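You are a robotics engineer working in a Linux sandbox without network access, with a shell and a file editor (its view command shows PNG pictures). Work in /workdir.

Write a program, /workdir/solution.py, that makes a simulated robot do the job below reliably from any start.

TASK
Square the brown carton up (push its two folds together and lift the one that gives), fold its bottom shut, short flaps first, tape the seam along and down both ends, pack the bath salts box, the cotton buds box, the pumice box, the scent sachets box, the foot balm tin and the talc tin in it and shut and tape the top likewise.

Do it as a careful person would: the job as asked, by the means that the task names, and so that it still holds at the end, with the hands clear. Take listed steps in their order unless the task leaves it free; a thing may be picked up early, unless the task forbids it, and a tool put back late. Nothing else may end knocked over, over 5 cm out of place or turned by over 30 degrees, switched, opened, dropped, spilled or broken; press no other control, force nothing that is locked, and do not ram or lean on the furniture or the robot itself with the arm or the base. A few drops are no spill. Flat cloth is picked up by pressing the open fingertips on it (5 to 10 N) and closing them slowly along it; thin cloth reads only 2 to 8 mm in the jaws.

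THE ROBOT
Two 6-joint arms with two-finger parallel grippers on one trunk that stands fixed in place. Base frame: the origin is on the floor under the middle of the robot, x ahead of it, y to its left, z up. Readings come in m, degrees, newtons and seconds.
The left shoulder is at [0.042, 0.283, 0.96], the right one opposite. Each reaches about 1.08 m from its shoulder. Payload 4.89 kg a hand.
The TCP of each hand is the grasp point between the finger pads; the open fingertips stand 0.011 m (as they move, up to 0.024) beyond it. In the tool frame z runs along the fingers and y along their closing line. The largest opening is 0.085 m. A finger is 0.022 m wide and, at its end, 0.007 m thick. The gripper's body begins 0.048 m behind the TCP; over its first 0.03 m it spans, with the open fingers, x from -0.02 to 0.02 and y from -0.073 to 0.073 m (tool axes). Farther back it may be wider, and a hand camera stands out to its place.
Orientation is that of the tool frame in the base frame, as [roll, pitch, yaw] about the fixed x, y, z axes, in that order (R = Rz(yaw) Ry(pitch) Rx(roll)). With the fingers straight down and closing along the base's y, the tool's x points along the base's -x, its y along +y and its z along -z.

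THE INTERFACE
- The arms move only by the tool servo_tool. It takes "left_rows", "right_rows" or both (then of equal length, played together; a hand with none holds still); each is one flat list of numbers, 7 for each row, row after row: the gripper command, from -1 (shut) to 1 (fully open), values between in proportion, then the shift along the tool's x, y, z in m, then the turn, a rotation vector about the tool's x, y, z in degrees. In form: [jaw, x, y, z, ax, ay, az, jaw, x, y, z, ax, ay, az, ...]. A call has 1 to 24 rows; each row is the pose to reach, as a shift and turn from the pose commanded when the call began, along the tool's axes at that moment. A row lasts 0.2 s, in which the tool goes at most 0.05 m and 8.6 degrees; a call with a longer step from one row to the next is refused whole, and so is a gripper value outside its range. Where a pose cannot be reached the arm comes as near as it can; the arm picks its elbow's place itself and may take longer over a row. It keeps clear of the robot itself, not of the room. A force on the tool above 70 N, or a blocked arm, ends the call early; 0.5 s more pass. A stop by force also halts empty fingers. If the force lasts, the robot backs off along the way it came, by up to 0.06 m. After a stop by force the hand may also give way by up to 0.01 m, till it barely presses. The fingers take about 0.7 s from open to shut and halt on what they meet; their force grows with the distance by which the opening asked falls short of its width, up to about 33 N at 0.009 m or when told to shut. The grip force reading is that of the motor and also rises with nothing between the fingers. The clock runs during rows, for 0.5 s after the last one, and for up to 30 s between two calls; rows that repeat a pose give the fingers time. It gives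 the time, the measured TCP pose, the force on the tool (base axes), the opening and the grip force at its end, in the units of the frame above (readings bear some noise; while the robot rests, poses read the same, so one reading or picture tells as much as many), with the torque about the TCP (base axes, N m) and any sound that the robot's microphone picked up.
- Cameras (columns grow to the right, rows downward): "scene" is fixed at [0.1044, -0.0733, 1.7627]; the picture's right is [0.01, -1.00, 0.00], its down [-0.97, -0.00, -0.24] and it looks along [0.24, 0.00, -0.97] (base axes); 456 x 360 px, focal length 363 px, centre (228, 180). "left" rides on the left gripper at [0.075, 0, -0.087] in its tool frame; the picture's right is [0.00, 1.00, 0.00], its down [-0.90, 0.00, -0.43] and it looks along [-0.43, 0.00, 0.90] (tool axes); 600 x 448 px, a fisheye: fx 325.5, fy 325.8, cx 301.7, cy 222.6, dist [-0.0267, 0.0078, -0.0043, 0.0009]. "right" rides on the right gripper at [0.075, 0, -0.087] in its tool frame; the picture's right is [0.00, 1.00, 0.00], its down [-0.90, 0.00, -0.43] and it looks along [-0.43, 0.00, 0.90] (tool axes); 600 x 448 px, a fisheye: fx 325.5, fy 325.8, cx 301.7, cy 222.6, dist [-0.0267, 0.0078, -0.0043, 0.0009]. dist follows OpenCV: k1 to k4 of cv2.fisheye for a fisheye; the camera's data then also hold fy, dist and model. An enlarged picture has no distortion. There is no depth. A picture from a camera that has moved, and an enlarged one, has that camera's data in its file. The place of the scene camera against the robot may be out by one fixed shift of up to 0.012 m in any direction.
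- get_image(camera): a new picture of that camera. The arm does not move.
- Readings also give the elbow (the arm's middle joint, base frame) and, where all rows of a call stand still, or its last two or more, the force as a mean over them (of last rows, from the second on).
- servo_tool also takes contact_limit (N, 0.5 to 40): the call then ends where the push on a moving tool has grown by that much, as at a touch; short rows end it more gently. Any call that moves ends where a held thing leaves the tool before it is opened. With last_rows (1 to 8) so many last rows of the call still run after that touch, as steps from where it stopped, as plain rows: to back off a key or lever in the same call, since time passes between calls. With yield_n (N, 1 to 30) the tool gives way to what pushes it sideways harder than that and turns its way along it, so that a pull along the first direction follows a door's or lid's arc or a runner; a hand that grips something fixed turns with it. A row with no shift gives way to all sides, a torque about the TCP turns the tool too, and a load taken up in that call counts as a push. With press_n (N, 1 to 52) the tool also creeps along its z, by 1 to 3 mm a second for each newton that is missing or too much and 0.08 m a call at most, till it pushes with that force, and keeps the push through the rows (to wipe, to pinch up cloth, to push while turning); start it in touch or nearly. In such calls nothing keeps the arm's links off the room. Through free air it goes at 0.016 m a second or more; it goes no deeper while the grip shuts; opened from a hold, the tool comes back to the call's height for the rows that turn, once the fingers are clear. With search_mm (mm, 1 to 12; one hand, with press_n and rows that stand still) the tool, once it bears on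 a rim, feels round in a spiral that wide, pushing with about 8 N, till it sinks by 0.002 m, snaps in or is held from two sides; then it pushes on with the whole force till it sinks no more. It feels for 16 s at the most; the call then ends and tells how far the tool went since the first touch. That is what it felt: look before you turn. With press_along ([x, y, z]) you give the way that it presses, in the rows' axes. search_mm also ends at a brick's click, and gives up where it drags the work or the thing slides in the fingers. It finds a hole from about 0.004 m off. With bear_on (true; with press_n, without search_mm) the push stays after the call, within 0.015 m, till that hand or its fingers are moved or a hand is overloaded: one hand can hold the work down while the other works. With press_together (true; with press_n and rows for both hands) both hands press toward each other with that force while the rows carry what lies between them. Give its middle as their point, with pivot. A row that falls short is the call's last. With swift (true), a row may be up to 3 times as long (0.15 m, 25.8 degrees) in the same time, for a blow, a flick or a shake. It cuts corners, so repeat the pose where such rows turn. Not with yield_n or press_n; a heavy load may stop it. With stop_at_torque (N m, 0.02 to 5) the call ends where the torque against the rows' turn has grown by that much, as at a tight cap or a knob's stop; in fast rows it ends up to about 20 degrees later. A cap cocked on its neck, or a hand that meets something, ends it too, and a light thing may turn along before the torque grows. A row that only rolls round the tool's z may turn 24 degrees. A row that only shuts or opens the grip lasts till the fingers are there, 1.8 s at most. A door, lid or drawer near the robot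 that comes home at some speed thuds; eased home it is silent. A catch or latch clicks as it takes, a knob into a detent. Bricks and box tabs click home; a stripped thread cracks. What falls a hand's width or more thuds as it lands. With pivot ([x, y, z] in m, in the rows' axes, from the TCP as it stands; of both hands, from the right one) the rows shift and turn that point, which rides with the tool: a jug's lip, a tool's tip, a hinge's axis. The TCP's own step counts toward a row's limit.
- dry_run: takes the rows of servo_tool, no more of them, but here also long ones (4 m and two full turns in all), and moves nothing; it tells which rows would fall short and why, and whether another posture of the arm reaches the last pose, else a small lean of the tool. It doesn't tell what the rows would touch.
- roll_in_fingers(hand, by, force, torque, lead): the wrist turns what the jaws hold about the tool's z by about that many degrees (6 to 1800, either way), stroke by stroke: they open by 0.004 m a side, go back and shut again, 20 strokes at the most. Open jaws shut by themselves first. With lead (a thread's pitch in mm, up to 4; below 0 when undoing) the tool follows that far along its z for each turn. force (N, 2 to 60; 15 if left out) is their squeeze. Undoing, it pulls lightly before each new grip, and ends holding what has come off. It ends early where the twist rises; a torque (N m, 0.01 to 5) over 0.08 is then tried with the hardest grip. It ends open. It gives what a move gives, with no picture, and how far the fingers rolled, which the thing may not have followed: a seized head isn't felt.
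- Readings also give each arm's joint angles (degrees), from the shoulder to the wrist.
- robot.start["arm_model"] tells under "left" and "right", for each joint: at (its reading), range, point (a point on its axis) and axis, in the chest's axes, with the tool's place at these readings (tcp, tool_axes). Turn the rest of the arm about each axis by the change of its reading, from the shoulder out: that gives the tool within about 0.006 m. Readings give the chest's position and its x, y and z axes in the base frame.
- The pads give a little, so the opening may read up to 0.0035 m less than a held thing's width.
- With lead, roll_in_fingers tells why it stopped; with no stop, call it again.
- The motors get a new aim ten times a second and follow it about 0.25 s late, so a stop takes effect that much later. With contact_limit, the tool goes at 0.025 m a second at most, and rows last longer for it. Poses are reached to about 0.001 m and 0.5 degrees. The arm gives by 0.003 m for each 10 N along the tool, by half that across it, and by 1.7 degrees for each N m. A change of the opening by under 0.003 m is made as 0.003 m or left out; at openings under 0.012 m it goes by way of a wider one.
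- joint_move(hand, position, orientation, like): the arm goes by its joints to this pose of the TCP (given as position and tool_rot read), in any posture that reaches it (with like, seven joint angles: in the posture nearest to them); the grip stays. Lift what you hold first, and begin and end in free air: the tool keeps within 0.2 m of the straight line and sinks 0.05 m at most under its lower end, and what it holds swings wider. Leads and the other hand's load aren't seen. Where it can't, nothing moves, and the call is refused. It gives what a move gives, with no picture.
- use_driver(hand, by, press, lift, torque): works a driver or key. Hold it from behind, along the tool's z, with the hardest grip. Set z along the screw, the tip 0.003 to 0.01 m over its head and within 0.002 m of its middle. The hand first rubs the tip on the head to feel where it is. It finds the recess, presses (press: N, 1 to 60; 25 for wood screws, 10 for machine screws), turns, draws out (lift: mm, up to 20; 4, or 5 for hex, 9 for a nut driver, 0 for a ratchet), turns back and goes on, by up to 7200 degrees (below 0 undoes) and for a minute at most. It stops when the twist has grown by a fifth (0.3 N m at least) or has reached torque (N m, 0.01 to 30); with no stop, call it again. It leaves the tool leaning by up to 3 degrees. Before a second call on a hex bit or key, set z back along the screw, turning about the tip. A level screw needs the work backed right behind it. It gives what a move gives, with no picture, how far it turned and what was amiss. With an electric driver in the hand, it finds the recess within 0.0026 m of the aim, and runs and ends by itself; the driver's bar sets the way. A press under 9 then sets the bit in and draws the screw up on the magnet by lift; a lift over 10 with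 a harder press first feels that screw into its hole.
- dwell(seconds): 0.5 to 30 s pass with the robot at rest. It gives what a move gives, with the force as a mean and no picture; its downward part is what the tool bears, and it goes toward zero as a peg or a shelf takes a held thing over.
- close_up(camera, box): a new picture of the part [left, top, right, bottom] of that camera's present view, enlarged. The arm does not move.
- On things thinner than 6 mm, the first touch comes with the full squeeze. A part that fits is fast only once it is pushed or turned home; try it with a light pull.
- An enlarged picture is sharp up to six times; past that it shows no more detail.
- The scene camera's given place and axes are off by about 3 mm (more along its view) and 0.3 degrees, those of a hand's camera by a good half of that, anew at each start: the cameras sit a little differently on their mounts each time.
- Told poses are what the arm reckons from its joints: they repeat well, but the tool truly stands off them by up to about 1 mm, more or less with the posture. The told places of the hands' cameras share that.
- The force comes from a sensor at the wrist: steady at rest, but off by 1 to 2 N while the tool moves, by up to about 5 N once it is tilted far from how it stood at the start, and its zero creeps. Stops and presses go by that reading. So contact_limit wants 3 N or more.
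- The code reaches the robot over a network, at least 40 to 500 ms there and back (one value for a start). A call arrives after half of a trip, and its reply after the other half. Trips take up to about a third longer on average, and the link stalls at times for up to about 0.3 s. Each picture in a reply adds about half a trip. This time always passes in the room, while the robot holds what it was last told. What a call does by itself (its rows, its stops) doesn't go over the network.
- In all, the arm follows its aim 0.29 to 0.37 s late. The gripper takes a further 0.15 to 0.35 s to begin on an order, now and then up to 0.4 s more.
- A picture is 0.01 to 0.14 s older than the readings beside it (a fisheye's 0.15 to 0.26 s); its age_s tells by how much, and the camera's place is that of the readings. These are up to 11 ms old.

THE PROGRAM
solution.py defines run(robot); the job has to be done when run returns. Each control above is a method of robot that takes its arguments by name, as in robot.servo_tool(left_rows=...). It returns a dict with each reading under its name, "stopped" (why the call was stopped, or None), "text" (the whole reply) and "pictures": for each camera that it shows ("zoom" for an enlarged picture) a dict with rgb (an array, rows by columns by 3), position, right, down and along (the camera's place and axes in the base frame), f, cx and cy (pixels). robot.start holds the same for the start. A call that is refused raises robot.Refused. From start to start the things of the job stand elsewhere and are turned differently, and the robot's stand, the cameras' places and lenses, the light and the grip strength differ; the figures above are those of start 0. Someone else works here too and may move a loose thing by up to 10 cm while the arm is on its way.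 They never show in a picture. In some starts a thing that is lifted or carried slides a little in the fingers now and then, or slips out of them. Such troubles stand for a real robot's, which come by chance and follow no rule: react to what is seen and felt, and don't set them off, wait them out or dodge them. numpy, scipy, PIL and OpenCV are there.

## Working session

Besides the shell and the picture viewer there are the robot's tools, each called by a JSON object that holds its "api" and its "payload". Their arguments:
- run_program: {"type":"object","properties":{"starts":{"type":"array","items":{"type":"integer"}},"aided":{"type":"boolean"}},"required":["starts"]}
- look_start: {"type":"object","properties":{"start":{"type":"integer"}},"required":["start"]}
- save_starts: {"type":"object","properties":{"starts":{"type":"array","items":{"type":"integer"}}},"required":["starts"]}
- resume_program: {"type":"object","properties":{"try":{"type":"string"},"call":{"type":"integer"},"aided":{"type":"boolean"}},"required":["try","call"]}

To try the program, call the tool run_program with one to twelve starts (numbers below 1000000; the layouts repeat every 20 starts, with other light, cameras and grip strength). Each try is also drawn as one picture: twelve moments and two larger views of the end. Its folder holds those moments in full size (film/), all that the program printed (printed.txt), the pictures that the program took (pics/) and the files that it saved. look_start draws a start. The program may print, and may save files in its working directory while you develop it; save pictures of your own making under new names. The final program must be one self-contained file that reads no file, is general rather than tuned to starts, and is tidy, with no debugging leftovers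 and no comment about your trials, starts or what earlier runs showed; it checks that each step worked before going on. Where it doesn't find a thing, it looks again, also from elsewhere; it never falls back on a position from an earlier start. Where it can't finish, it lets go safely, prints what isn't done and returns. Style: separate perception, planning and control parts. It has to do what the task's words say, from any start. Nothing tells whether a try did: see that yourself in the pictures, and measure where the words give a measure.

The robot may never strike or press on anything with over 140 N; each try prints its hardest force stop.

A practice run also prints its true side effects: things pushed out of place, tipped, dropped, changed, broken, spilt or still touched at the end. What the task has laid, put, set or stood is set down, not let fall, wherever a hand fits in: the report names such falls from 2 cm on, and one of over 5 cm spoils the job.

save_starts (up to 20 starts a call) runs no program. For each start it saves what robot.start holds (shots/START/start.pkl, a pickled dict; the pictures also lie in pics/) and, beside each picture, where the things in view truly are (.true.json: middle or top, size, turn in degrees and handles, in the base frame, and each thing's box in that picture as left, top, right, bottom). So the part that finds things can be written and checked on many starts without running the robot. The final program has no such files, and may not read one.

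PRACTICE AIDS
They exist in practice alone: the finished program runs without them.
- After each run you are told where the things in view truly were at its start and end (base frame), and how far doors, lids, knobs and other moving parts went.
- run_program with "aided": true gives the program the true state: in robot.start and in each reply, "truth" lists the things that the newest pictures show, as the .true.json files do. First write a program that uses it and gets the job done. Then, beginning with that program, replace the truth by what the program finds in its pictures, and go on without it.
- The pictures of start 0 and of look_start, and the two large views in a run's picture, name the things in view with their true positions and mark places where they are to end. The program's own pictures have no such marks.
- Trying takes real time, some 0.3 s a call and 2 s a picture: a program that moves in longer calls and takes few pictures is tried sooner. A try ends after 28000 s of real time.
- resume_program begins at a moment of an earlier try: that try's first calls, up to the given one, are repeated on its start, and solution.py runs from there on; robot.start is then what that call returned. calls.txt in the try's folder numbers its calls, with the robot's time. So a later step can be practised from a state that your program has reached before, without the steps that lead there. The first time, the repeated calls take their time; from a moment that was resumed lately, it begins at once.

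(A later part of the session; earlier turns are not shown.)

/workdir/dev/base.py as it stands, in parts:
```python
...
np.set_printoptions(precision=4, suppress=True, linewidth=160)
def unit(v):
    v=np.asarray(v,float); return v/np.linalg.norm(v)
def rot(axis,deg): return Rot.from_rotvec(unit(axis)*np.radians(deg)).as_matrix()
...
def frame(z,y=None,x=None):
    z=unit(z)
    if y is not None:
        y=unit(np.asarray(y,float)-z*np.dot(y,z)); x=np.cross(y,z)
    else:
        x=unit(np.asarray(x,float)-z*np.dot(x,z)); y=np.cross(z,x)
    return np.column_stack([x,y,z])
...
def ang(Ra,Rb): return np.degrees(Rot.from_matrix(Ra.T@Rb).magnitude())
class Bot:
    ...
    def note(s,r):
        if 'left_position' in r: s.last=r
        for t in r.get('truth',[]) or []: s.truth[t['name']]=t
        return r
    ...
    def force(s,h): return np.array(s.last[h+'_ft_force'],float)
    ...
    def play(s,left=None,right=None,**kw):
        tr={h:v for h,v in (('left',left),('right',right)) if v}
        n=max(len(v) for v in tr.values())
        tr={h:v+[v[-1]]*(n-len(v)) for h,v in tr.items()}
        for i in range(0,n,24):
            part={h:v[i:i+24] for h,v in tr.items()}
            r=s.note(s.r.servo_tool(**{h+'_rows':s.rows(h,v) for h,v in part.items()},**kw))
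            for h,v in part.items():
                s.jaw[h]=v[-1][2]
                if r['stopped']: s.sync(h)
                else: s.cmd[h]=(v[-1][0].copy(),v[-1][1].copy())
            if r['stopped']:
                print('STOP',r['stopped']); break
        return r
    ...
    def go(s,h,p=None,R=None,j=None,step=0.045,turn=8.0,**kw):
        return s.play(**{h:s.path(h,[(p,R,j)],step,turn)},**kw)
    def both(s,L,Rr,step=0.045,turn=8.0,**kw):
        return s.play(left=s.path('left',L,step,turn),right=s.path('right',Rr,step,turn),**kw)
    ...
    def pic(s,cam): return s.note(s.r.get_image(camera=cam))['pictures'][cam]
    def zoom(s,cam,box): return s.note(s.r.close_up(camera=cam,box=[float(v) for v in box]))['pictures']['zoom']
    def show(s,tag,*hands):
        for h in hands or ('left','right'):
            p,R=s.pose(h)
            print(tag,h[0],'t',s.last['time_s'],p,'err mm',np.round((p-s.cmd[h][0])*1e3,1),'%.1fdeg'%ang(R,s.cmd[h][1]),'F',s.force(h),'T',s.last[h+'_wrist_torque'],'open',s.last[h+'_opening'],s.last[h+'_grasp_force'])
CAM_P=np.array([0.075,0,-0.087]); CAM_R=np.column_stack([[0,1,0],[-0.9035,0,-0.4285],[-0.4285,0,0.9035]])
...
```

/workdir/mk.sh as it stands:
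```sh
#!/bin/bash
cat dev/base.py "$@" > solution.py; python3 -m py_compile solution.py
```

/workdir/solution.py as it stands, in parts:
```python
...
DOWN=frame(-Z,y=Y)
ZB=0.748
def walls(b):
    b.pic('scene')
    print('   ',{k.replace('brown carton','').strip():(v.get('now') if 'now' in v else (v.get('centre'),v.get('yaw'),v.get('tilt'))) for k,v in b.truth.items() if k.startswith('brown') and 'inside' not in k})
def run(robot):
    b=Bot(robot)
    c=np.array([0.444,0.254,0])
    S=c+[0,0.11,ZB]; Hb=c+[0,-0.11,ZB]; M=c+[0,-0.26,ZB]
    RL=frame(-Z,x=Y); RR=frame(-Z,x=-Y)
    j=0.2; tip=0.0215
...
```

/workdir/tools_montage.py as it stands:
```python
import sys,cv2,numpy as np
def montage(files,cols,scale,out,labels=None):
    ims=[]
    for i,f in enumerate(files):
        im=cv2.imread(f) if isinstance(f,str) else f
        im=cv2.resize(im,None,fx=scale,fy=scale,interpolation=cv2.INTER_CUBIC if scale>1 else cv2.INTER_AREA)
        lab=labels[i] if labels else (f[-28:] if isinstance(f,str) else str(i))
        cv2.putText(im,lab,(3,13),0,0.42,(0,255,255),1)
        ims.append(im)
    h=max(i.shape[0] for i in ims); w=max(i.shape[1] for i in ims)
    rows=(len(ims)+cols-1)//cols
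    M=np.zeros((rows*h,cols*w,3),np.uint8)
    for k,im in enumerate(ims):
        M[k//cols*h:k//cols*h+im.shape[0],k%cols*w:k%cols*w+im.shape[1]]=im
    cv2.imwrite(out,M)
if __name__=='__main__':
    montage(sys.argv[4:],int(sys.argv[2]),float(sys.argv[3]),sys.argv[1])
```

```bash
cd /workdir; grep -v "^    " runs/005_start5/printed.txt | head -12; ls runs/005_start5/film runs/005_start5/pics | tr '\n' ' '
```

```text
above l t 3.2 [0.444  0.3944 0.8479] err mm [-0.   0.4 -0.1] 0.2deg F [-0.2  0.4  0.5] T [-0.04, -0.04, 0.02] open 0.0513 0.0
above r t 3.2 [ 0.4437 -0.0241  0.8478] err mm [-0.3 -0.1 -0.2] 0.3deg F [0.4 0.  0. ] T [0.0, 0.07, 0.02] open 0.0513 0.2
STOP stopped in row 1 (left hand): the force on the tool changed by as much as was asked; the commanded pose now lies on the row's line, as far along as the tool got
down l t 6.9 [0.4437 0.394  0.7686] err mm [0. 0. 0.] 0.0deg F [-1.2  0.8  2.2] T [-0.06, -0.12, 0.03] open 0.0513 0.0
STOP stopped in row 1 (right hand): the force on the tool changed by as much as was asked; the commanded pose now lies on the row's line, as far along as the tool got
down r t 8.0 [ 0.4427 -0.0228  0.7954] err mm [0. 0. 0.] 0.0deg F [-0.1 -0.4  4.1] T [-0.05, 0.04, 0.02] open 0.052 0.4
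hover l t 9.0 [0.4436 0.3939 0.7706] err mm [-0.4 -0.1 -0.1] 0.2deg F [-0.3  0.2 -0.3] T [-0.03, -0.05, -0.02] open 0.0513 0.0
hover r t 9.0 [ 0.4437 -0.0243  0.7968] err mm [-0.3 -0.3 -0.6] 0.2deg F [-0.2  0.1  0.2] T [-0.03, -0.02, 0.0] open 0.0513 0.0
push0 l t 10.2 [0.4443 0.376  0.7704] err mm [ 0.3  0.  -0.3] 0.1deg F [-0.3  0.2  0.1] T [-0.03, -0.05, -0.01] open 0.0513 0.0
push0 r t 10.2 [ 0.4441 -0.0184  0.797 ] err mm [ 0.1 -0.4 -0.4] 0.2deg F [ 0.  -0.6 -0.4] T [0.08, 0.0, 0.0] open 0.0513 0.0
push1 l t 11.2 [0.4445 0.3752 0.7707] err mm [0.5 0.2 0. ] 0.1deg F [-0.5  1.  -0.1] T [-0.07, -0.06, -0.03] open 0.0513 0.1
push1 r t 11.2 [ 0.4439 -0.0176  0.797 ] err mm [-0.1 -0.6 -0.4] 0.1deg F [ 0.2 -0.7  0.4] T [0.09, 0.02, 0.01] open 0.0513 0.0
runs/005_start5/film: 00_0s.png 01_7s.png 02_7s.png 03_11s.png 04_11s.png 05_14s.png 06_14s.png 07_16s.png 08_16s.png 09_18s.png 10_18s.png 11_19s.png  runs/005_start5/pics: 000_left.json 000_left.png 000_right.json 000_right.png 000_scene.json 000_scene.png 002_zoom.json 002_zoom.png 003_zoom.json 003_zoom.png 011_scene.json 011_scene.png 014_scene.json 014_scene.png 017_scene.json 017_scene.png 020_scene.json 020_scene.png 021_zoom.json 021_zoom.png 022_zoom.json 022_zoom.png 
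```

View /workdir/runs/005_start5/film.png

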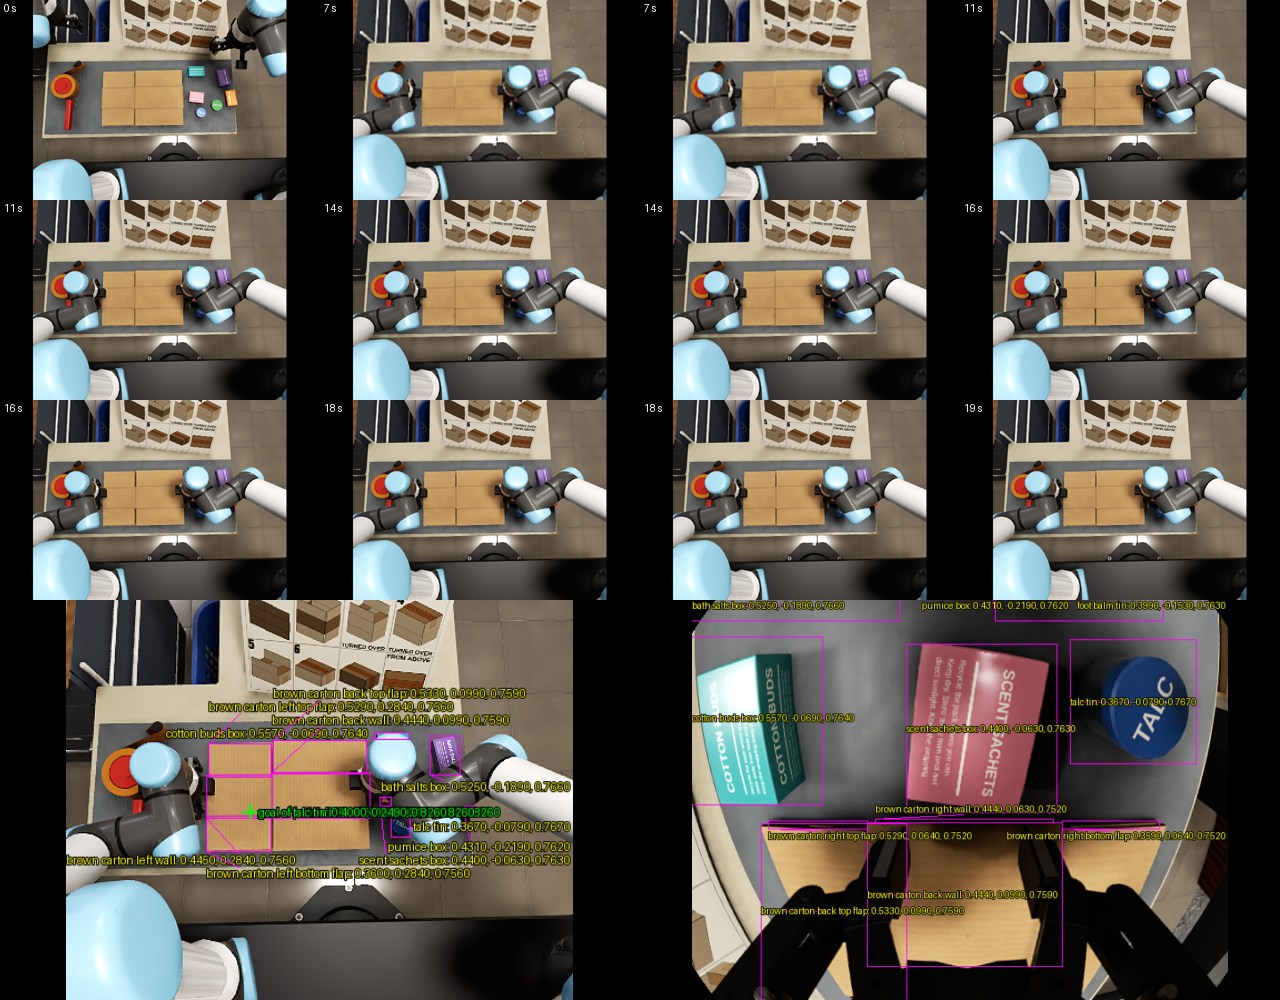

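```bash
cd /workdir; python3 - <<'E'
s=open('dev/base.py').read()
s=s.replace("def unit(v):","_LOG=[]\ndef print(*a):\n    if not _LOG: _LOG.append(open('log.txt','w'))\n    _LOG[0].write(' '.join(str(x) for x in a)+'\\n'); _LOG[0].flush()\ndef unit(v):",1)
s=s.replace("print('STOP',r['stopped'])","print('STOP',r['stopped'][:70])")
s=s.replace("""            print(tag,h[0],'t',s.last['time_s'],p,'err mm',np.round((p-s.cmd[h][0])*1e3,1),'%.1fdeg'%ang(R,s.cmd[h][1]),'F',s.force(h),'T',s.last[h+'_wrist_torque'],'open',s.last[h+'_opening'],s.last[h+'_grasp_force'])""",
"""            f=lambda v,k=1,d=1:'['+' '.join('%.*f'%(d,x*k) for x in v)+']'
            print(tag,h[0],f(p,1e3),'e',f(p-s.cmd[h][0],1e3),'%.1f'%ang(R,s.cmd[h][1]),'F',f(s.force(h)),'T',f(s.last[h+'_wrist_torque'],1,2),'o%.1f'%(s.last[h+'_opening']*1e3),s.last[h+'_grasp_force'])""")
s+='''
ZB=0.748
def walls(b,cam='scene',box=None):
    b.truth={}
    if box: b.zoom(cam,box)
    else: b.pic(cam)
    sh=lambda k:''.join(w[0] if w not in('back','bottom') else {'back':'k','bottom':'B'}[w] for w in k.split()[2:]) or 'C'
    print('   ',' '.join('%s=%s'%(sh(k),v.get('now') if 'now' in v else (v.get('centre') or v.get('top'),v.get('yaw'),v.get('tilt'))) for k,v in sorted(b.truth.items()) if k.startswith('brown')))
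'''
open('dev/base.py','w').write(s)
E
cat > dev/e2.py <<'E'
def run(robot):
    b=Bot(robot)
    c=np.array([0.444,0.254,ZB])
    RL=frame(-Z,x=Y); RR=frame(-Z,x=-Y)
    j=0.2; tip=0.0206
    b.both([(c+[0,0.19,0.12],RL,j)],[(c+[0,-0.2,0.1],RR,j),(c+[0,-0.2,0.045],RR,j)])
    b.go('right',c+[0,-0.2,0.02],contact_limit=4); b.show('down','right')
    b.go('right',b.cmd['right'][0]+0.05*Y,step=0.01); b.show('slid','right'); walls(b)
    b.go('right',b.cmd['right'][0]+0.03*Z); walls(b)
    c=np.array(b.truth['brown carton']['centre'])*[1,1,0]+ZB*Z
    S=c+[0,0.11,0]; Hb=c+[0,-0.11,0]; M=c+[0,-0.26,0]
    h=tip+0.0015
    b.both([(S+[0,0.022,0.06],RL),(S+[0,0.022,h],)],[(M+[0,-0.022,0.06],),(M+[0,-0.022,h],)]); b.show('hover')
    b.zoom('left',[200,200,400,350]); b.zoom('right',[200,200,400,350])
    for k in range(8):
        b.both([(S+[0,0.0135-0.001*k,h],RL)],[(M+[0,-0.0135+0.001*k,h],RR)],step=0.01); b.show('push%d'%k)
        if k%2: walls(b)
    b.zoom('left',[200,200,400,350]); b.zoom('right',[200,200,400,350])
E
./mk.sh dev/e2.py
```

```text
(no output)
```

{"api": "run_program", "payload": {"starts": [5], "aided": true}}

```text
start 5: the program ran to its end; ended at 20 s after 23 calls; force stops 0; side effects: gift carton is still touched; gift carton right is still touched; gift carton back is still touched; gift carton left is still touched; picture: runs/006_start5/film.png
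truly, at the start (base frame, m): brown carton middle [0.444, 0.254, 0.75], turned -90.0 degrees; bath salts box middle [0.525, -0.189, 0.766], turned -170.0 degrees; brown carton inside top [0.4, 0.255, 0.826], turned -90.0 degrees; cotton buds box middle [0.557, -0.069, 0.764], turned -90.0 degrees; pumice box middle [0.43, -0.219, 0.762], turned 6.0 degrees; scent sachets box middle [0.437, -0.064, 0.763], turned 82.0 degrees; foot balm tin middle [0.399, -0.153, 0.763], turned 80.0 degrees; talc tin middle [0.367, -0.079, 0.767], turned -113.0 degrees; red tape gun middle [0.458, 0.516, 0.777], turned -2.0 degrees; brown carton left top flap middle [0.53, 0.289, 0.756], turned to 0.0 degrees (shut 90.0, open 0.0); brown carton front top flap middle [0.533, 0.254, 0.75], turned to 0.0 degrees (shut 90.0, open 0.0); brown carton right top flap middle [0.528, 0.069, 0.752], turned to -0.0 degrees (shut 90.0, open 0.0); carton leaflet middle [0.771, 0.047, 0.873], turned -97.0 degrees; brown carton left wall middle [0.445, 0.29, 0.756], turned to 2.0 degrees (shut 90.0, open 0.0); brown carton right wall middle [0.443, 0.069, 0.752], turned to 2.0 degrees (shut 90.0, open 0.0); brown carton back top flap middle [0.532, 0.104, 0.759], turned to 0.0 degrees (shut 90.0, open 0.0)
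truly, at the end (base frame, m): brown carton middle [0.442, 0.277, 0.75], turned -89.0 degrees; bath salts box middle [0.525, -0.189, 0.766], turned -170.0 degrees; brown carton inside top [0.397, 0.276, 0.827], turned -89.0 degrees; cotton buds box middle [0.557, -0.069, 0.764], turned -90.0 degrees; pumice box middle [0.43, -0.219, 0.762], turned 6.0 degrees; scent sachets box middle [0.437, -0.064, 0.763], turned 82.0 degrees; foot balm tin middle [0.399, -0.153, 0.763], turned 80.0 degrees; talc tin middle [0.367, -0.079, 0.767], turned -113.0 degrees; brown carton left wall middle [0.441, 0.312, 0.757], turned to 2.0 degrees (shut 90.0, open 0.0); brown carton right wall middle [0.444, 0.092, 0.752], turned to 2.0 degrees (shut 90.0, open 0.0); brown carton right bottom flap middle [0.359, 0.091, 0.752], turned to 0.0 degrees (shut 90.0, open 0.0); brown carton left top flap middle [0.526, 0.313, 0.757], turned to 0.0 degrees (shut 90.0, open 0.0); brown carton back wall middle [0.444, 0.127, 0.759], turned to 178.0 degrees (shut 90.0, open 0.0); brown carton left bottom flap middle [0.356, 0.311, 0.757], turned to 0.0 degrees (shut 90.0, open 0.0); brown carton right top flap middle [0.529, 0.093, 0.752], turned to 0.0 degrees (shut 90.0, open 0.0); red tape gun middle [0.458, 0.516, 0.777], turned -2.0 degrees
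truly, parts that move: brown carton left top flap turns from 90 (shut) to 0 (open) degrees: 0 at the start, 0 to 0 on the way, 0 at the end; brown carton front top flap turns from 90 (shut) to 0 (open) degrees: 0 at the start, 0 to 0 on the way, 0 at the end; brown carton right top flap turns from 90 (shut) to 0 (open) degrees: -0 at the start, -0 to -0 on the way, 0 at the end; brown carton left wall turns from 90 (shut) to 0 (open) degrees: 2 at the start, 2 to 2 on the way, 2 at the end; brown carton right wall turns from 90 (shut) to 0 (open) degrees: 2 at the start, 2 to 2 on the way, 2 at the end; brown carton back top flap turns from 90 (shut) to 0 (open) degrees: 0 at the start, 0 to 0 on the way, 0 at the end; brown carton back wall turns from 90 (shut) to 0 (open) degrees: 178 at the start, 178 to 178 on the way, 178 at the end; brown carton right bottom flap turns from 90 (shut) to 0 (open) degrees: -0 at the start, -0 to -0 on the way, 0 at the end
```

```bash
cd /workdir; cat > last.sh <<'E'
#!/bin/bash
ls -d runs/* | tail -1
E
chmod +x last.sh; d=$(./last.sh); ls $d; cat $d/log.txt; python3 tools_montage.py tmp/m.png 4 0.7 $d/pics/*zoom.png
```

```text
calls.txt
film
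film.png
log.txt
pics
printed.txt
solution.py
STOP stopped in row 1 (right hand): the force on the tool changed by as muc
down r [443.6 54.2 778.4] e [0.0 0.0 0.0] 0.0 F [-0.2 -0.1 1.5] T [0.01 0.04 0.01] o51.3 0.0
slid r [443.6 104.2 779.3] e [0.0 0.0 0.9] 0.0 F [-0.1 -2.3 2.9] T [0.11 -0.02 0.00] o51.5 0.1
    C=([0.441, 0.277, 0.754], -89.0, 2) kBf=0.0 ktf=0.0 kw=178.0 i=([0.397, 0.273, 0.83], -89.0, None) rBf=0.0 rtf=0.0 rw=2.0
    C=([0.441, 0.277, 0.75], -89.0, 0) kBf=0.0 ktf=0.0 kw=178.0 i=([0.397, 0.276, 0.826], -89.0, None) rBf=0.0 rtf=0.0 rw=2.0
hover l [440.9 408.9 770.5] e [-0.1 -0.1 0.4] 0.1 F [-0.1 0.1 0.1] T [-0.01 -0.03 0.00] o51.3 0.1
hover r [441.3 -5.5 770.1] e [0.3 -0.5 0.0] 0.0 F [0.1 0.1 0.8] T [-0.01 0.03 0.00] o51.3 0.1
push0 l [440.9 400.6 770.8] e [-0.1 0.1 0.7] 0.2 F [-0.2 0.4 0.2] T [-0.07 -0.02 -0.01] o51.3 0.0
push0 r [441.3 2.9 770.2] e [0.3 -0.6 0.1] 0.3 F [0.0 -0.5 0.5] T [0.06 -0.01 0.00] o51.3 0.1
push1 l [440.9 399.6 770.6] e [-0.1 0.1 0.5] 0.1 F [-0.3 0.4 0.1] T [-0.07 -0.03 0.00] o51.3 0.0
push1 r [441.3 4.0 770.0] e [0.3 -0.5 -0.1] 0.3 F [-0.4 -0.5 0.5] T [0.06 -0.05 -0.01] o51.3 0.0
    C=([0.441, 0.277, 0.75], -89.0, 0) kw=178.0 i=([0.397, 0.276, 0.826], -89.0, None) lBf=0.0 ltf=0.0 lw=2.0 rBf=0.0 rtf=0.0 rw=2.0
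push2 l [441.7 398.5 770.7] e [0.7 0.0 0.6] 0.1 F [-0.4 0.4 0.0] T [-0.07 -0.06 -0.02] o51.3 0.0
push2 r [441.5 5.0 770.2] e [0.5 -0.5 0.1] 0.3 F [0.3 0.3 0.3] T [-0.05 0.04 0.00] o51.3 0.1
push3 l [441.9 398.0 770.7] e [0.9 0.5 0.6] 0.2 F [0.0 2.6 0.0] T [-0.06 -0.06 0.07] o51.3 0.5
push3 r [441.4 5.5 770.2] e [0.4 -1.0 0.1] 0.2 F [0.3 -2.3 0.8] T [-0.04 0.06 0.07] o51.3 0.4
    C=([0.441, 0.277, 0.75], -89.0, 0) kw=178.0 i=([0.397, 0.276, 0.827], -89.0, None) lBf=0.0 ltf=0.0 lw=2.0 rBf=0.0 rtf=0.0 rw=2.0
push4 l [441.6 397.6 770.9] e [0.6 1.1 0.8] 0.5 F [0.5 5.8 0.2] T [0.04 -0.07 0.15] o51.5 0.4
push4 r [441.1 5.4 770.0] e [0.1 -2.1 -0.1] 0.3 F [-0.4 -5.1 1.1] T [-0.05 0.09 0.16] o51.5 0.9
push5 l [441.8 397.6 771.1] e [0.8 2.1 1.0] 0.5 F [0.8 6.1 0.3] T [0.05 -0.08 0.16] o51.5 1.0
push5 r [440.8 5.8 769.8] e [-0.2 -2.7 -0.3] 0.4 F [-0.4 -6.8 1.1] T [-0.06 0.08 0.20] o51.5 0.5
    C=([0.441, 0.277, 0.75], -89.0, 0) kw=178.0 i=([0.397, 0.276, 0.827], -89.0, None) lBf=0.0 ltf=0.0 lw=2.0 rBf=0.0 rtf=0.0 rw=2.0
push6 l [442.1 397.7 771.3] e [1.1 3.2 1.2] 0.8 F [2.1 9.8 0.8] T [0.12 -0.02 0.27] o51.5 1.0
push6 r [440.8 6.2 769.6] e [-0.2 -3.3 -0.5] 0.5 F [-0.4 -10.0 2.2] T [-0.15 0.09 0.30] o51.5 0.9
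push7 l [442.0 397.6 771.2] e [1.0 4.1 1.1] 1.0 F [2.1 12.6 1.4] T [0.16 0.02 0.24] o51.5 1.1
push7 r [440.8 6.3 769.9] e [-0.2 -4.2 -0.2] 0.7 F [-0.5 -13.4 3.0] T [-0.13 0.13 0.38] o51.5 0.9
    C=([0.442, 0.277, 0.75], -89.0, 0) kw=178.0 i=([0.397, 0.276, 0.827], -89.0, None) lBf=0.0 ltf=0.0 lw=2.0 rBf=0.0 rtf=0.0 rw=2.0
```

View /workdir/tmp/m.png

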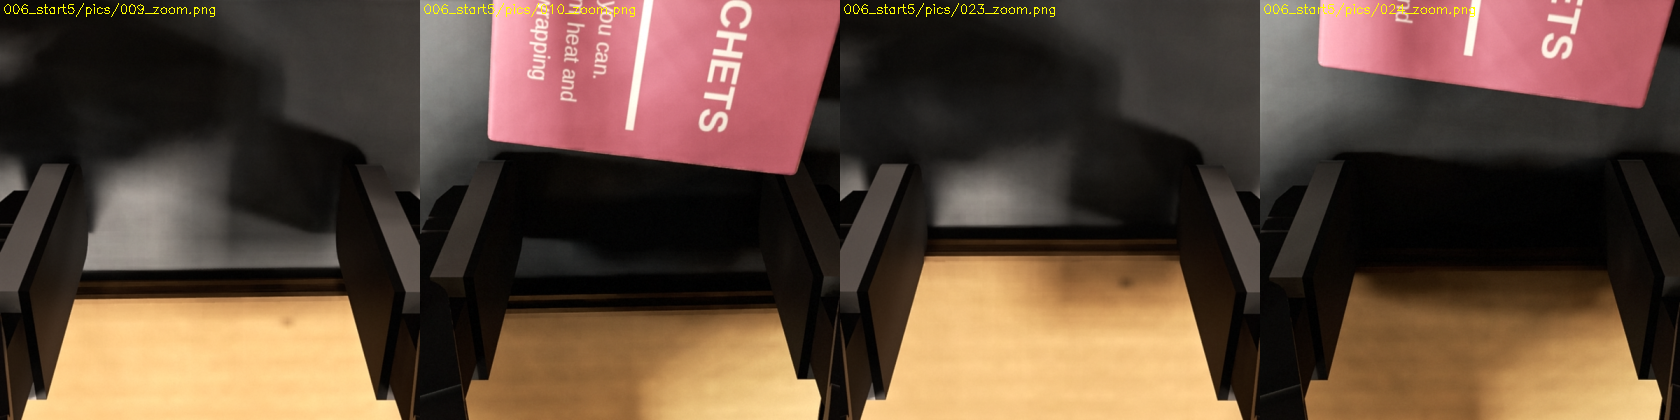

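```bash
cd /workdir; cat > dev/e2.py <<'E'
def run(robot):
    b=Bot(robot)
    c=np.array([0.444,0.254,ZB])
    RL=frame(-Z,x=Y); RR=frame(-Z,x=-Y)
    j=0.2; tip=0.0206
    b.both([(c+[0,0.19,0.12],RL,j)],[(c+[0,-0.2,0.1],RR,j),(c+[0,-0.2,0.045],RR,j)])
    b.go('right',c+[0,-0.2,0.02],contact_limit=4); b.show('down','right')
    b.go('right',b.cmd['right'][0]+0.05*Y,step=0.01); b.show('slid','right')
    b.go('right',b.cmd['right'][0]+0.03*Z); walls(b)
    c=np.array(b.truth['brown carton']['centre'])*[1,1,0]+ZB*Z
    S=c+[0,0.11,0]; Hb=c+[0,-0.11,0]; M=c+[0,-0.26,0]
    h=tip+0.0015
    b.both([(S+[0,0.022,0.06],RL),(S+[0,0.022,h],)],[(M+[0,-0.022,0.06],),(M+[0,-0.022,h],)])
    b.both([(S+[0,0.0065,h],RL)],[(M+[0,-0.0065,h],RR)],step=0.005); b.show('push')
    for th in [4,8,12,18,25,35,50,65,80,90,100]:
        t=np.radians(th); pre=0.004*max(0,1-th/25)
        pr=Hb+[0,-0.15*np.cos(t)-0.011+pre-0.002*np.sin(t),0.15*np.sin(t)*(1-0.1*th/90)+h-0.003]
        g=max(0,th-55); R=rot(X,-g)@RL
        pl=S+[0,0.011*np.cos(np.radians(g))-pre,0.0015+0.011*np.sin(np.radians(g))]-R[:,2]*tip
        gr=min(th,15); R2=rot(X,gr)@RR
        pr=pr+[0,0.011,-tip]; pr=pr+R2@np.array([0.011,0,-tip])
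        b.both([(pl,R)],[(pr,R2)],step=0.008,turn=4); b.show('th%d'%th); walls(b)
    b.pic('left'); b.pic('right')
    b.go('right',b.cmd['right'][0]-0.08*Y,step=0.006); b.show('rel'); walls(b)
    b.go('left',b.cmd['left'][0]+[0,0.02,0.03]); walls(b)
    robot.dwell(seconds=10); walls(b)
E
./mk.sh dev/e2.py
```

```text
(no output)
```

{"api": "run_program", "payload": {"starts": [5], "aided": true}}

```text
start 5: the program ran to its end; ended at 49 s after 37 calls; force stops 0; side effects: gift carton right is still touched; tape gun is still touched; picture: runs/007_start5/film.png
truly, at the start (base frame, m): brown carton middle [0.444, 0.254, 0.75], turned -90.0 degrees; bath salts box middle [0.525, -0.189, 0.766], turned -170.0 degrees; brown carton inside top [0.4, 0.255, 0.826], turned -90.0 degrees; cotton buds box middle [0.557, -0.069, 0.764], turned -90.0 degrees; pumice box middle [0.43, -0.219, 0.762], turned 6.0 degrees; scent sachets box middle [0.437, -0.064, 0.763], turned 82.0 degrees; foot balm tin middle [0.399, -0.153, 0.763], turned 80.0 degrees; talc tin middle [0.367, -0.079, 0.767], turned -113.0 degrees; red tape gun middle [0.458, 0.516, 0.777], turned -2.0 degrees; brown carton left top flap middle [0.53, 0.289, 0.756], turned to 0.0 degrees (shut 90.0, open 0.0); brown carton front top flap middle [0.533, 0.254, 0.75], turned to 0.0 degrees (shut 90.0, open 0.0); brown carton right top flap middle [0.528, 0.069, 0.752], turned to -0.0 degrees (shut 90.0, open 0.0); carton leaflet middle [0.771, 0.047, 0.873], turned -97.0 degrees; brown carton left wall middle [0.445, 0.29, 0.756], turned to 2.0 degrees (shut 90.0, open 0.0); brown carton right wall middle [0.443, 0.069, 0.752], turned to 2.0 degrees (shut 90.0, open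 0.0); brown carton back top flap middle [0.532, 0.104, 0.759], turned to 0.0 degrees (shut 90.0, open 0.0)
truly, at the end (base frame, m): brown carton middle [0.44, 0.288, 0.75], turned -89.0 degrees; bath salts box middle [0.525, -0.189, 0.766], turned -170.0 degrees; cotton buds box middle [0.557, -0.069, 0.764], turned -90.0 degrees; pumice box middle [0.43, -0.219, 0.762], turned 6.0 degrees; scent sachets box middle [0.437, -0.063, 0.763], turned 82.0 degrees; talc tin middle [0.367, -0.079, 0.767], turned -113.0 degrees; brown carton left wall middle [0.438, 0.367, 0.82], turned to 64.1 degrees (shut 90.0, open 0.0); brown carton right wall middle [0.442, 0.144, 0.818], turned to 64.1 degrees (shut 90.0, open 0.0); brown carton left top flap middle [0.523, 0.369, 0.82], turned to 0.0 degrees (shut 90.0, open 0.0); brown carton left bottom flap middle [0.353, 0.366, 0.82], turned to 0.0 degrees (shut 90.0, open 0.0); red tape gun middle [0.458, 0.536, 0.777], turned -3.0 degrees; brown carton right bottom flap middle [0.357, 0.143, 0.818], turned to 0.0 degrees (shut 90.0, open 0.0); brown carton right top flap middle [0.527, 0.145, 0.818], turned to 0.0 degrees (shut 90.0, open 0.0); brown carton back wall middle [0.441, 0.223, 0.888], turned to 115.9 degrees (shut 90.0, open 0.0); brown carton back bottom flap middle [0.352, 0.222, 0.888], turned to 0.0 degrees (shut 90.0, open 0.0); brown carton back top flap middle [0.53, 0.224, 0.888], turned to 0.1 degrees (shut 90.0, open 0.0)
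truly, parts that move: brown carton left top flap turns from 90 (shut) to 0 (open) degrees: 0 at the start, 0 to 0 on the way, 0 at the end; brown carton front top flap turns from 90 (shut) to 0 (open) degrees: 0 at the start, 0 to 0.2 on the way, 0.2 at the end; brown carton right top flap turns from 90 (shut) to 0 (open) degrees: -0 at the start, -0 to -0 on the way, 0 at the end; brown carton left wall turns from 90 (shut) to 0 (open) degrees: 2 at the start, 2 to 104 on the way, 64.1 at the end; brown carton right wall turns from 90 (shut) to 0 (open) degrees: 2 at the start, 2 to 104 on the way, 64.1 at the end; brown carton back top flap turns from 90 (shut) to 0 (open) degrees: 0 at the start, 0 to 0.1 on the way, 0.1 at the end; brown carton back wall turns from 90 (shut) to 0 (open) degrees: 178 at the start, 76 to 178 on the way, 115.9 at the end; brown carton right bottom flap turns from 90 (shut) to 0 (open) degrees: -0 at the start, -0 to -0 on the way, 0 at the end
```

```bash
cd /workdir; d=$(./last.sh); cat $d/log.txt | sed 's/i=(.*None)//; s/T \[.*//'; python3 tools_montage.py tmp/m.png 4 0.9 $(ls $d/pics/*.png | tail -8)
```

```text
STOP stopped in row 1 (right hand): the force on the tool changed by as muc
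down r [444.3 54.0 778.4] e [0.0 0.0 0.0] 0.0 F [0.0 0.0 1.5] 
slid r [443.8 104.0 779.4] e [-0.5 -0.0 1.0] 0.0 F [0.3 -2.0 2.7] 
    C=([0.44, 0.277, 0.75], -89.0, 0) kBf=0.0 ktf=0.0 kw=178.0  rBf=0.0 rtf=0.0 rw=2.0
push l [441.7 397.4 771.2] e [1.7 3.9 1.1] 1.1 F [1.2 14.4 0.4] 
push r [439.2 6.3 769.3] e [-0.8 -4.2 -0.8] 1.0 F [-2.0 -14.3 0.2] 
th4 l [441.6 397.1 770.4] e [1.6 2.5 0.3] 1.0 F [1.2 11.3 -0.4] 
th4 r [439.3 5.0 775.2] e [-0.7 -3.2 -1.5] 0.9 F [-1.8 -11.3 -0.6] 
    C=([0.441, 0.277, 0.752], -89.0, 1) kw=178.0  lBf=0.0 ltf=0.0 lw=2.0 rBf=0.0 rtf=0.0 rw=2.0
th8 l [441.3 397.1 770.6] e [1.3 1.8 0.5] 0.9 F [1.1 9.6 -0.5] 
th8 r [439.1 4.1 785.7] e [-0.9 -3.0 -0.4] 1.0 F [-2.0 -9.4 0.3] 
    C=([0.441, 0.277, 0.755], -89.0, 3) kw=178.0  lBf=0.0 ltf=0.0 lw=2.0 rBf=0.0 rtf=0.0 rw=2.0
th12 l [440.8 398.0 770.9] e [0.8 2.1 0.8] 0.9 F [1.0 8.7 -0.9] 
th12 r [439.5 4.1 794.0] e [-0.5 -2.8 -1.1] 0.9 F [-1.0 -8.2 0.7] 
    C=([0.441, 0.277, 0.758], -89.0, 4) kw=178.0  lBf=0.0 ltf=0.0 lw=2.0 rBf=0.0 rtf=0.0 rw=2.0
th18 l [440.8 398.8 770.7] e [0.8 1.9 0.6] 0.9 F [1.4 10.3 -1.6] 
th18 r [439.5 5.9 809.1] e [-0.5 -3.0 0.1] 0.8 F [-1.7 -10.2 1.2] 
    C=([0.441, 0.279, 0.763], -89.0, 7) kw=178.0  lBf=0.0 ltf=0.0 lw=2.0 rBf=0.0 rtf=0.0 rw=2.0
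th25 l [441.1 400.8 770.3] e [1.1 2.8 0.2] 0.9 F [1.3 13.1 -2.2] 
th25 r [439.3 10.3 824.6] e [-0.7 -4.0 -0.6] 0.9 F [-1.8 -13.0 2.4] 
    C=([0.441, 0.281, 0.767], -89.0, 9) kw=178.0  lBf=0.0 ltf=0.0 lw=2.0 rBf=0.0 rtf=0.0 rw=2.0
th35 l [441.6 404.7 770.0] e [1.6 6.7 -0.1] 1.5 F [1.2 25.5 -4.0] 
th35 r [439.3 19.0 847.0] e [-0.7 -8.0 0.8] 1.2 F [-1.6 -27.0 6.3] 
    C=([0.441, 0.286, 0.774], -89.0, 13) kw=178.0  lBf=0.0 ltf=0.0 lw=2.0 rBf=0.0 rtf=0.0 rw=2.0
th50 l [441.2 403.8 768.9] e [1.2 5.8 -1.2] 1.3 F [1.0 24.7 -6.9] 
th50 r [440.3 46.6 875.9] e [0.3 -6.5 3.8] 0.9 F [-0.6 -24.3 10.7] 
    C=([0.44, 0.291, 0.792], -89.0, 23) kw=177.9  lBf=0.0 ltf=0.0 lw=2.1 rBf=0.0 rtf=0.0 rw=2.1
th65 l [440.8 401.7 771.0] e [0.8 0.3 -0.7] 0.5 F [0.0 3.1 -2.3] 
th65 r [439.5 84.6 890.1] e [-0.5 -1.2 0.4] 0.4 F [-0.4 -2.5 1.3] 
    C=([0.44, 0.277, 0.767], -89.0, 7) kw=126.2  lBf=0.0 ltf=0.0 lw=53.8 rBf=0.0 rtf=0.0 rw=53.8
th80 l [440.5 405.2 772.9] e [0.5 -0.5 0.1] 0.4 F [0.3 3.2 -1.8] 
th80 r [439.1 121.6 898.0] e [-0.9 -1.4 -0.1] 0.4 F [-0.2 -3.0 1.4] 
    C=([0.439, 0.276, 0.766], -89.0, 3) kw=106.0  lBf=0.0 ltf=0.0 lw=74.0 rBf=0.0 rtf=0.0 rw=74.0
th90 l [441.6 408.0 777.2] e [1.6 0.2 4.5] 3.0 F [-0.7 -2.9 12.6] 
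th90 r [438.5 147.6 898.9] e [-1.5 -1.4 0.3] 0.4 F [-0.1 -2.7 1.3] 
    C=([0.441, 0.278, 0.769], -89.0, 1) kw=90.9  lBf=0.0 ltf=0.0 lw=89.1 rBf=0.0 rtf=0.0 rw=89.1
th100 l [443.4 411.0 784.9] e [3.4 1.7 13.1] 9.2 F [-3.2 -10.7 40.7] 
th100 r [438.3 173.2 895.6] e [-1.7 -1.9 0.7] 0.4 F [0.8 -2.1 1.6] 
    C=([0.442, 0.28, 0.772], -90.0, 3) kw=76.0  lBf=0.0 ltf=0.0 lw=104.0 rBf=0.0 rtf=0.0 rw=104.0
rel l [443.6 411.0 785.1] e [3.6 1.7 13.3] 9.1 F [-2.8 -10.4 41.0] 
rel r [439.2 94.7 894.5] e [-0.8 -0.4 -0.4] 0.4 F [0.4 -0.3 0.7] 
    C=([0.442, 0.278, 0.768], -90.0, 2) kBf=0.0 ktf=0.0 kw=111.9 ftf=-0.0 lBf=0.0 ltf=0.0 lw=68.1 rBf=0.0 rtf=0.0 rw=68.1
    C=([0.44, 0.288, 0.75], -89.0, 0) kBf=0.0 ktf=0.1 kw=115.8 ftf=0.2 lBf=0.0 ltf=0.0 lw=64.2 rBf=0.0 rtf=0.0 rw=64.2
    C=([0.44, 0.288, 0.75], -89.0, 0) kBf=0.0 ktf=0.1 kw=115.9 ftf=0.2 lBf=0.0 ltf=0.0 lw=64.1 rBf=0.0 rtf=0.0 rw=64.1
```

View /workdir/tmp/m.png

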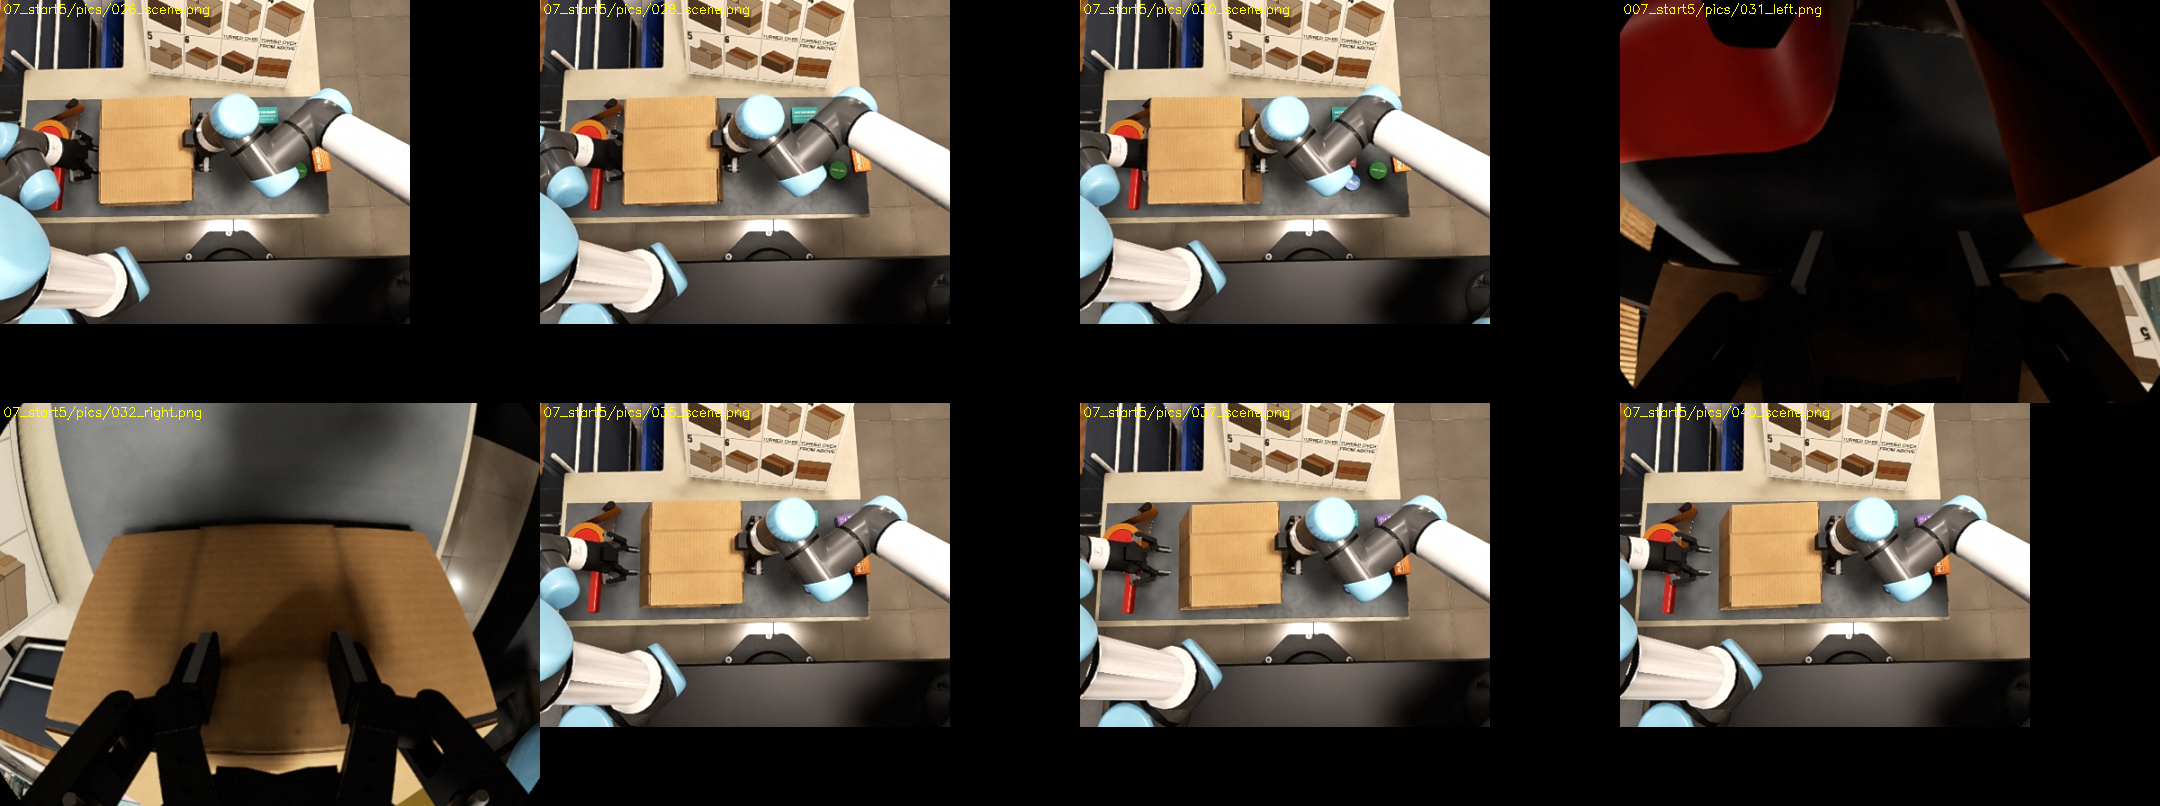

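```bash
cd /workdir
cat > dev/e3.py <<'E'
def run(robot):
    b=Bot(robot)
    c=np.array([0.444,0.254,ZB])
    RL=frame(-Z,x=Y); RR=frame(-Z,x=-Y)
    j=0.2; tip=0.0206
    b.both([(c+[0,0.19,0.12],RL,j)],[(c+[0,-0.2,0.1],RR,j),(c+[0,-0.2,0.045],RR,j)])
    b.go('right',c+[0,-0.2,0.02],contact_limit=4)
    b.go('right',b.cmd['right'][0]+0.05*Y,step=0.01)
    b.go('right',b.cmd['right'][0]+0.03*Z); walls(b)
    c=np.array(b.truth['brown carton']['centre'])*[1,1,0]+ZB*Z
    S=c+[0,0.11,0]; Hb=c+[0,-0.11,0.003]; M=c+[0,-0.26,0]
    h=tip+0.0015
    b.both([(S+[0,0.022,0.06],RL),(S+[0,0.022,h],)],[(M+[0,-0.022,0.06],),(M+[0,-0.022,h],)])
    b.both([(S+[0,0.0075,h],RL)],[(M+[0,-0.0075,h],RR)],step=0.005); b.show('push')
    def poses(a,bb,pre):
        ar,br=np.radians([a,bb]); out=[]
        ps=Hb+[0,0.22*np.cos(ar),0.22*np.sin(ar)]; pm=Hb+[0,-0.15*np.cos(br),0.15*np.sin(br)]
        d=unit(ps-pm); t=0.003*np.sin(np.radians(a+bb)/2)
        R1=rot(X,-max(0,bb-70))@RL; R2=rot(X,max(0,a-70))@RR
        return (ps+d*(t-pre)+R1@np.array([0.011,0,-tip+0.0025]),R1),(pm-d*(t-pre)+R2@np.array([0.011,0,-tip+0.0015]),R2)
    for a,bb,pre in [(3,0,.0035),(6,0,.0035),(10,0,.003),(15,0,.002),(22,0,.001),(30,5,0.001),(33,20,0.001),(35,40,0.001),(38,52,0.001),(42,68,.001),(45,85,.001),(48,97,.001),(45,85,.001),(44,76,.001),(42,68,.001),(40,60,.001),(38,52,.001),(36,44,.001),(33,35,.001)]:
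        l,r=poses(a,bb,pre)
        b.both([l],[r],step=0.008,turn=4); b.note(robot.dwell(seconds=0.5)); b.show('a%d b%d'%(a,bb))
        if a+bb in (6,15,22,53,90,145,110,80,68): walls(b)
    b.both([(b.cmd['left'][0]+0.05*Y,)],[(b.cmd['right'][0]-0.05*Y,)],step=0.006); walls(b)
E
./mk.sh dev/e3.py
```

```text
(no output)
```

{"api": "run_program", "payload": {"starts": [5], "aided": true}}

```text
start 5: the program ran to its end; ended at 69 s after 58 calls; force stops 0; side effects: none; picture: runs/008_start5/film.png
truly, at the start (base frame, m): brown carton middle [0.444, 0.254, 0.75], turned -90.0 degrees; bath salts box middle [0.525, -0.189, 0.766], turned -170.0 degrees; brown carton inside top [0.4, 0.255, 0.826], turned -90.0 degrees; cotton buds box middle [0.557, -0.069, 0.764], turned -90.0 degrees; pumice box middle [0.43, -0.219, 0.762], turned 6.0 degrees; scent sachets box middle [0.437, -0.064, 0.763], turned 82.0 degrees; foot balm tin middle [0.399, -0.153, 0.763], turned 80.0 degrees; talc tin middle [0.367, -0.079, 0.767], turned -113.0 degrees; red tape gun middle [0.458, 0.516, 0.777], turned -2.0 degrees; brown carton left top flap middle [0.53, 0.289, 0.756], turned to 0.0 degrees (shut 90.0, open 0.0); brown carton front top flap middle [0.533, 0.254, 0.75], turned to 0.0 degrees (shut 90.0, open 0.0); brown carton right top flap middle [0.528, 0.069, 0.752], turned to -0.0 degrees (shut 90.0, open 0.0); carton leaflet middle [0.771, 0.047, 0.873], turned -97.0 degrees; brown carton left wall middle [0.445, 0.29, 0.756], turned to 2.0 degrees (shut 90.0, open 0.0); brown carton right wall middle [0.443, 0.069, 0.752], turned to 2.0 degrees (shut 90.0, open 0.0); brown carton back top flap middle [0.532, 0.104, 0.759], turned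 to 0.0 degrees (shut 90.0, open 0.0)
truly, at the end (base frame, m): brown carton middle [0.441, 0.287, 0.75], turned -90.0 degrees; bath salts box middle [0.525, -0.189, 0.766], turned -170.0 degrees; brown carton inside top [0.396, 0.287, 0.827], turned -90.0 degrees; cotton buds box middle [0.557, -0.069, 0.764], turned -90.0 degrees; pumice box middle [0.43, -0.219, 0.762], turned 6.0 degrees; scent sachets box middle [0.437, -0.064, 0.763], turned 82.0 degrees; foot balm tin middle [0.399, -0.153, 0.763], turned 80.0 degrees; talc tin middle [0.367, -0.079, 0.767], turned -113.0 degrees; brown carton left wall middle [0.44, 0.372, 0.822], turned to 69.1 degrees (shut 90.0, open 0.0); brown carton left top flap middle [0.525, 0.373, 0.822], turned to 0.0 degrees (shut 90.0, open 0.0); brown carton left bottom flap middle [0.355, 0.372, 0.822], turned to 0.0 degrees (shut 90.0, open 0.0); red tape gun middle [0.458, 0.516, 0.777], turned -2.0 degrees; brown carton right wall middle [0.441, 0.149, 0.821], turned to 69.1 degrees (shut 90.0, open 0.0); brown carton back wall middle [0.441, 0.234, 0.894], turned to 110.9 degrees (shut 90.0, open 0.0); brown carton right bottom flap middle [0.356, 0.149, 0.821], turned to 0.0 degrees (shut 90.0, open 0.0); brown carton right top flap middle [0.526, 0.149, 0.821], turned to 0.0 degrees (shut 90.0, open 0.0)
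truly, parts that move: brown carton left top flap turns from 90 (shut) to 0 (open) degrees: 0 at the start, 0 to 0 on the way, 0 at the end; brown carton front top flap turns from 90 (shut) to 0 (open) degrees: 0 at the start, 0 to 0 on the way, 0 at the end; brown carton right top flap turns from 90 (shut) to 0 (open) degrees: -0 at the start, -0 to -0 on the way, 0 at the end; brown carton left wall turns from 90 (shut) to 0 (open) degrees: 2 at the start, 2 to 135.1 on the way, 69.1 at the end; brown carton right wall turns from 90 (shut) to 0 (open) degrees: 2 at the start, 2 to 135 on the way, 69.1 at the end; brown carton back top flap turns from 90 (shut) to 0 (open) degrees: 0 at the start, 0 to 0 on the way, 0 at the end; brown carton back wall turns from 90 (shut) to 0 (open) degrees: 178 at the start, 45 to 178 on the way, 110.9 at the end; brown carton right bottom flap turns from 90 (shut) to 0 (open) degrees: -0 at the start, -0 to -0 on the way, 0 at the end
```

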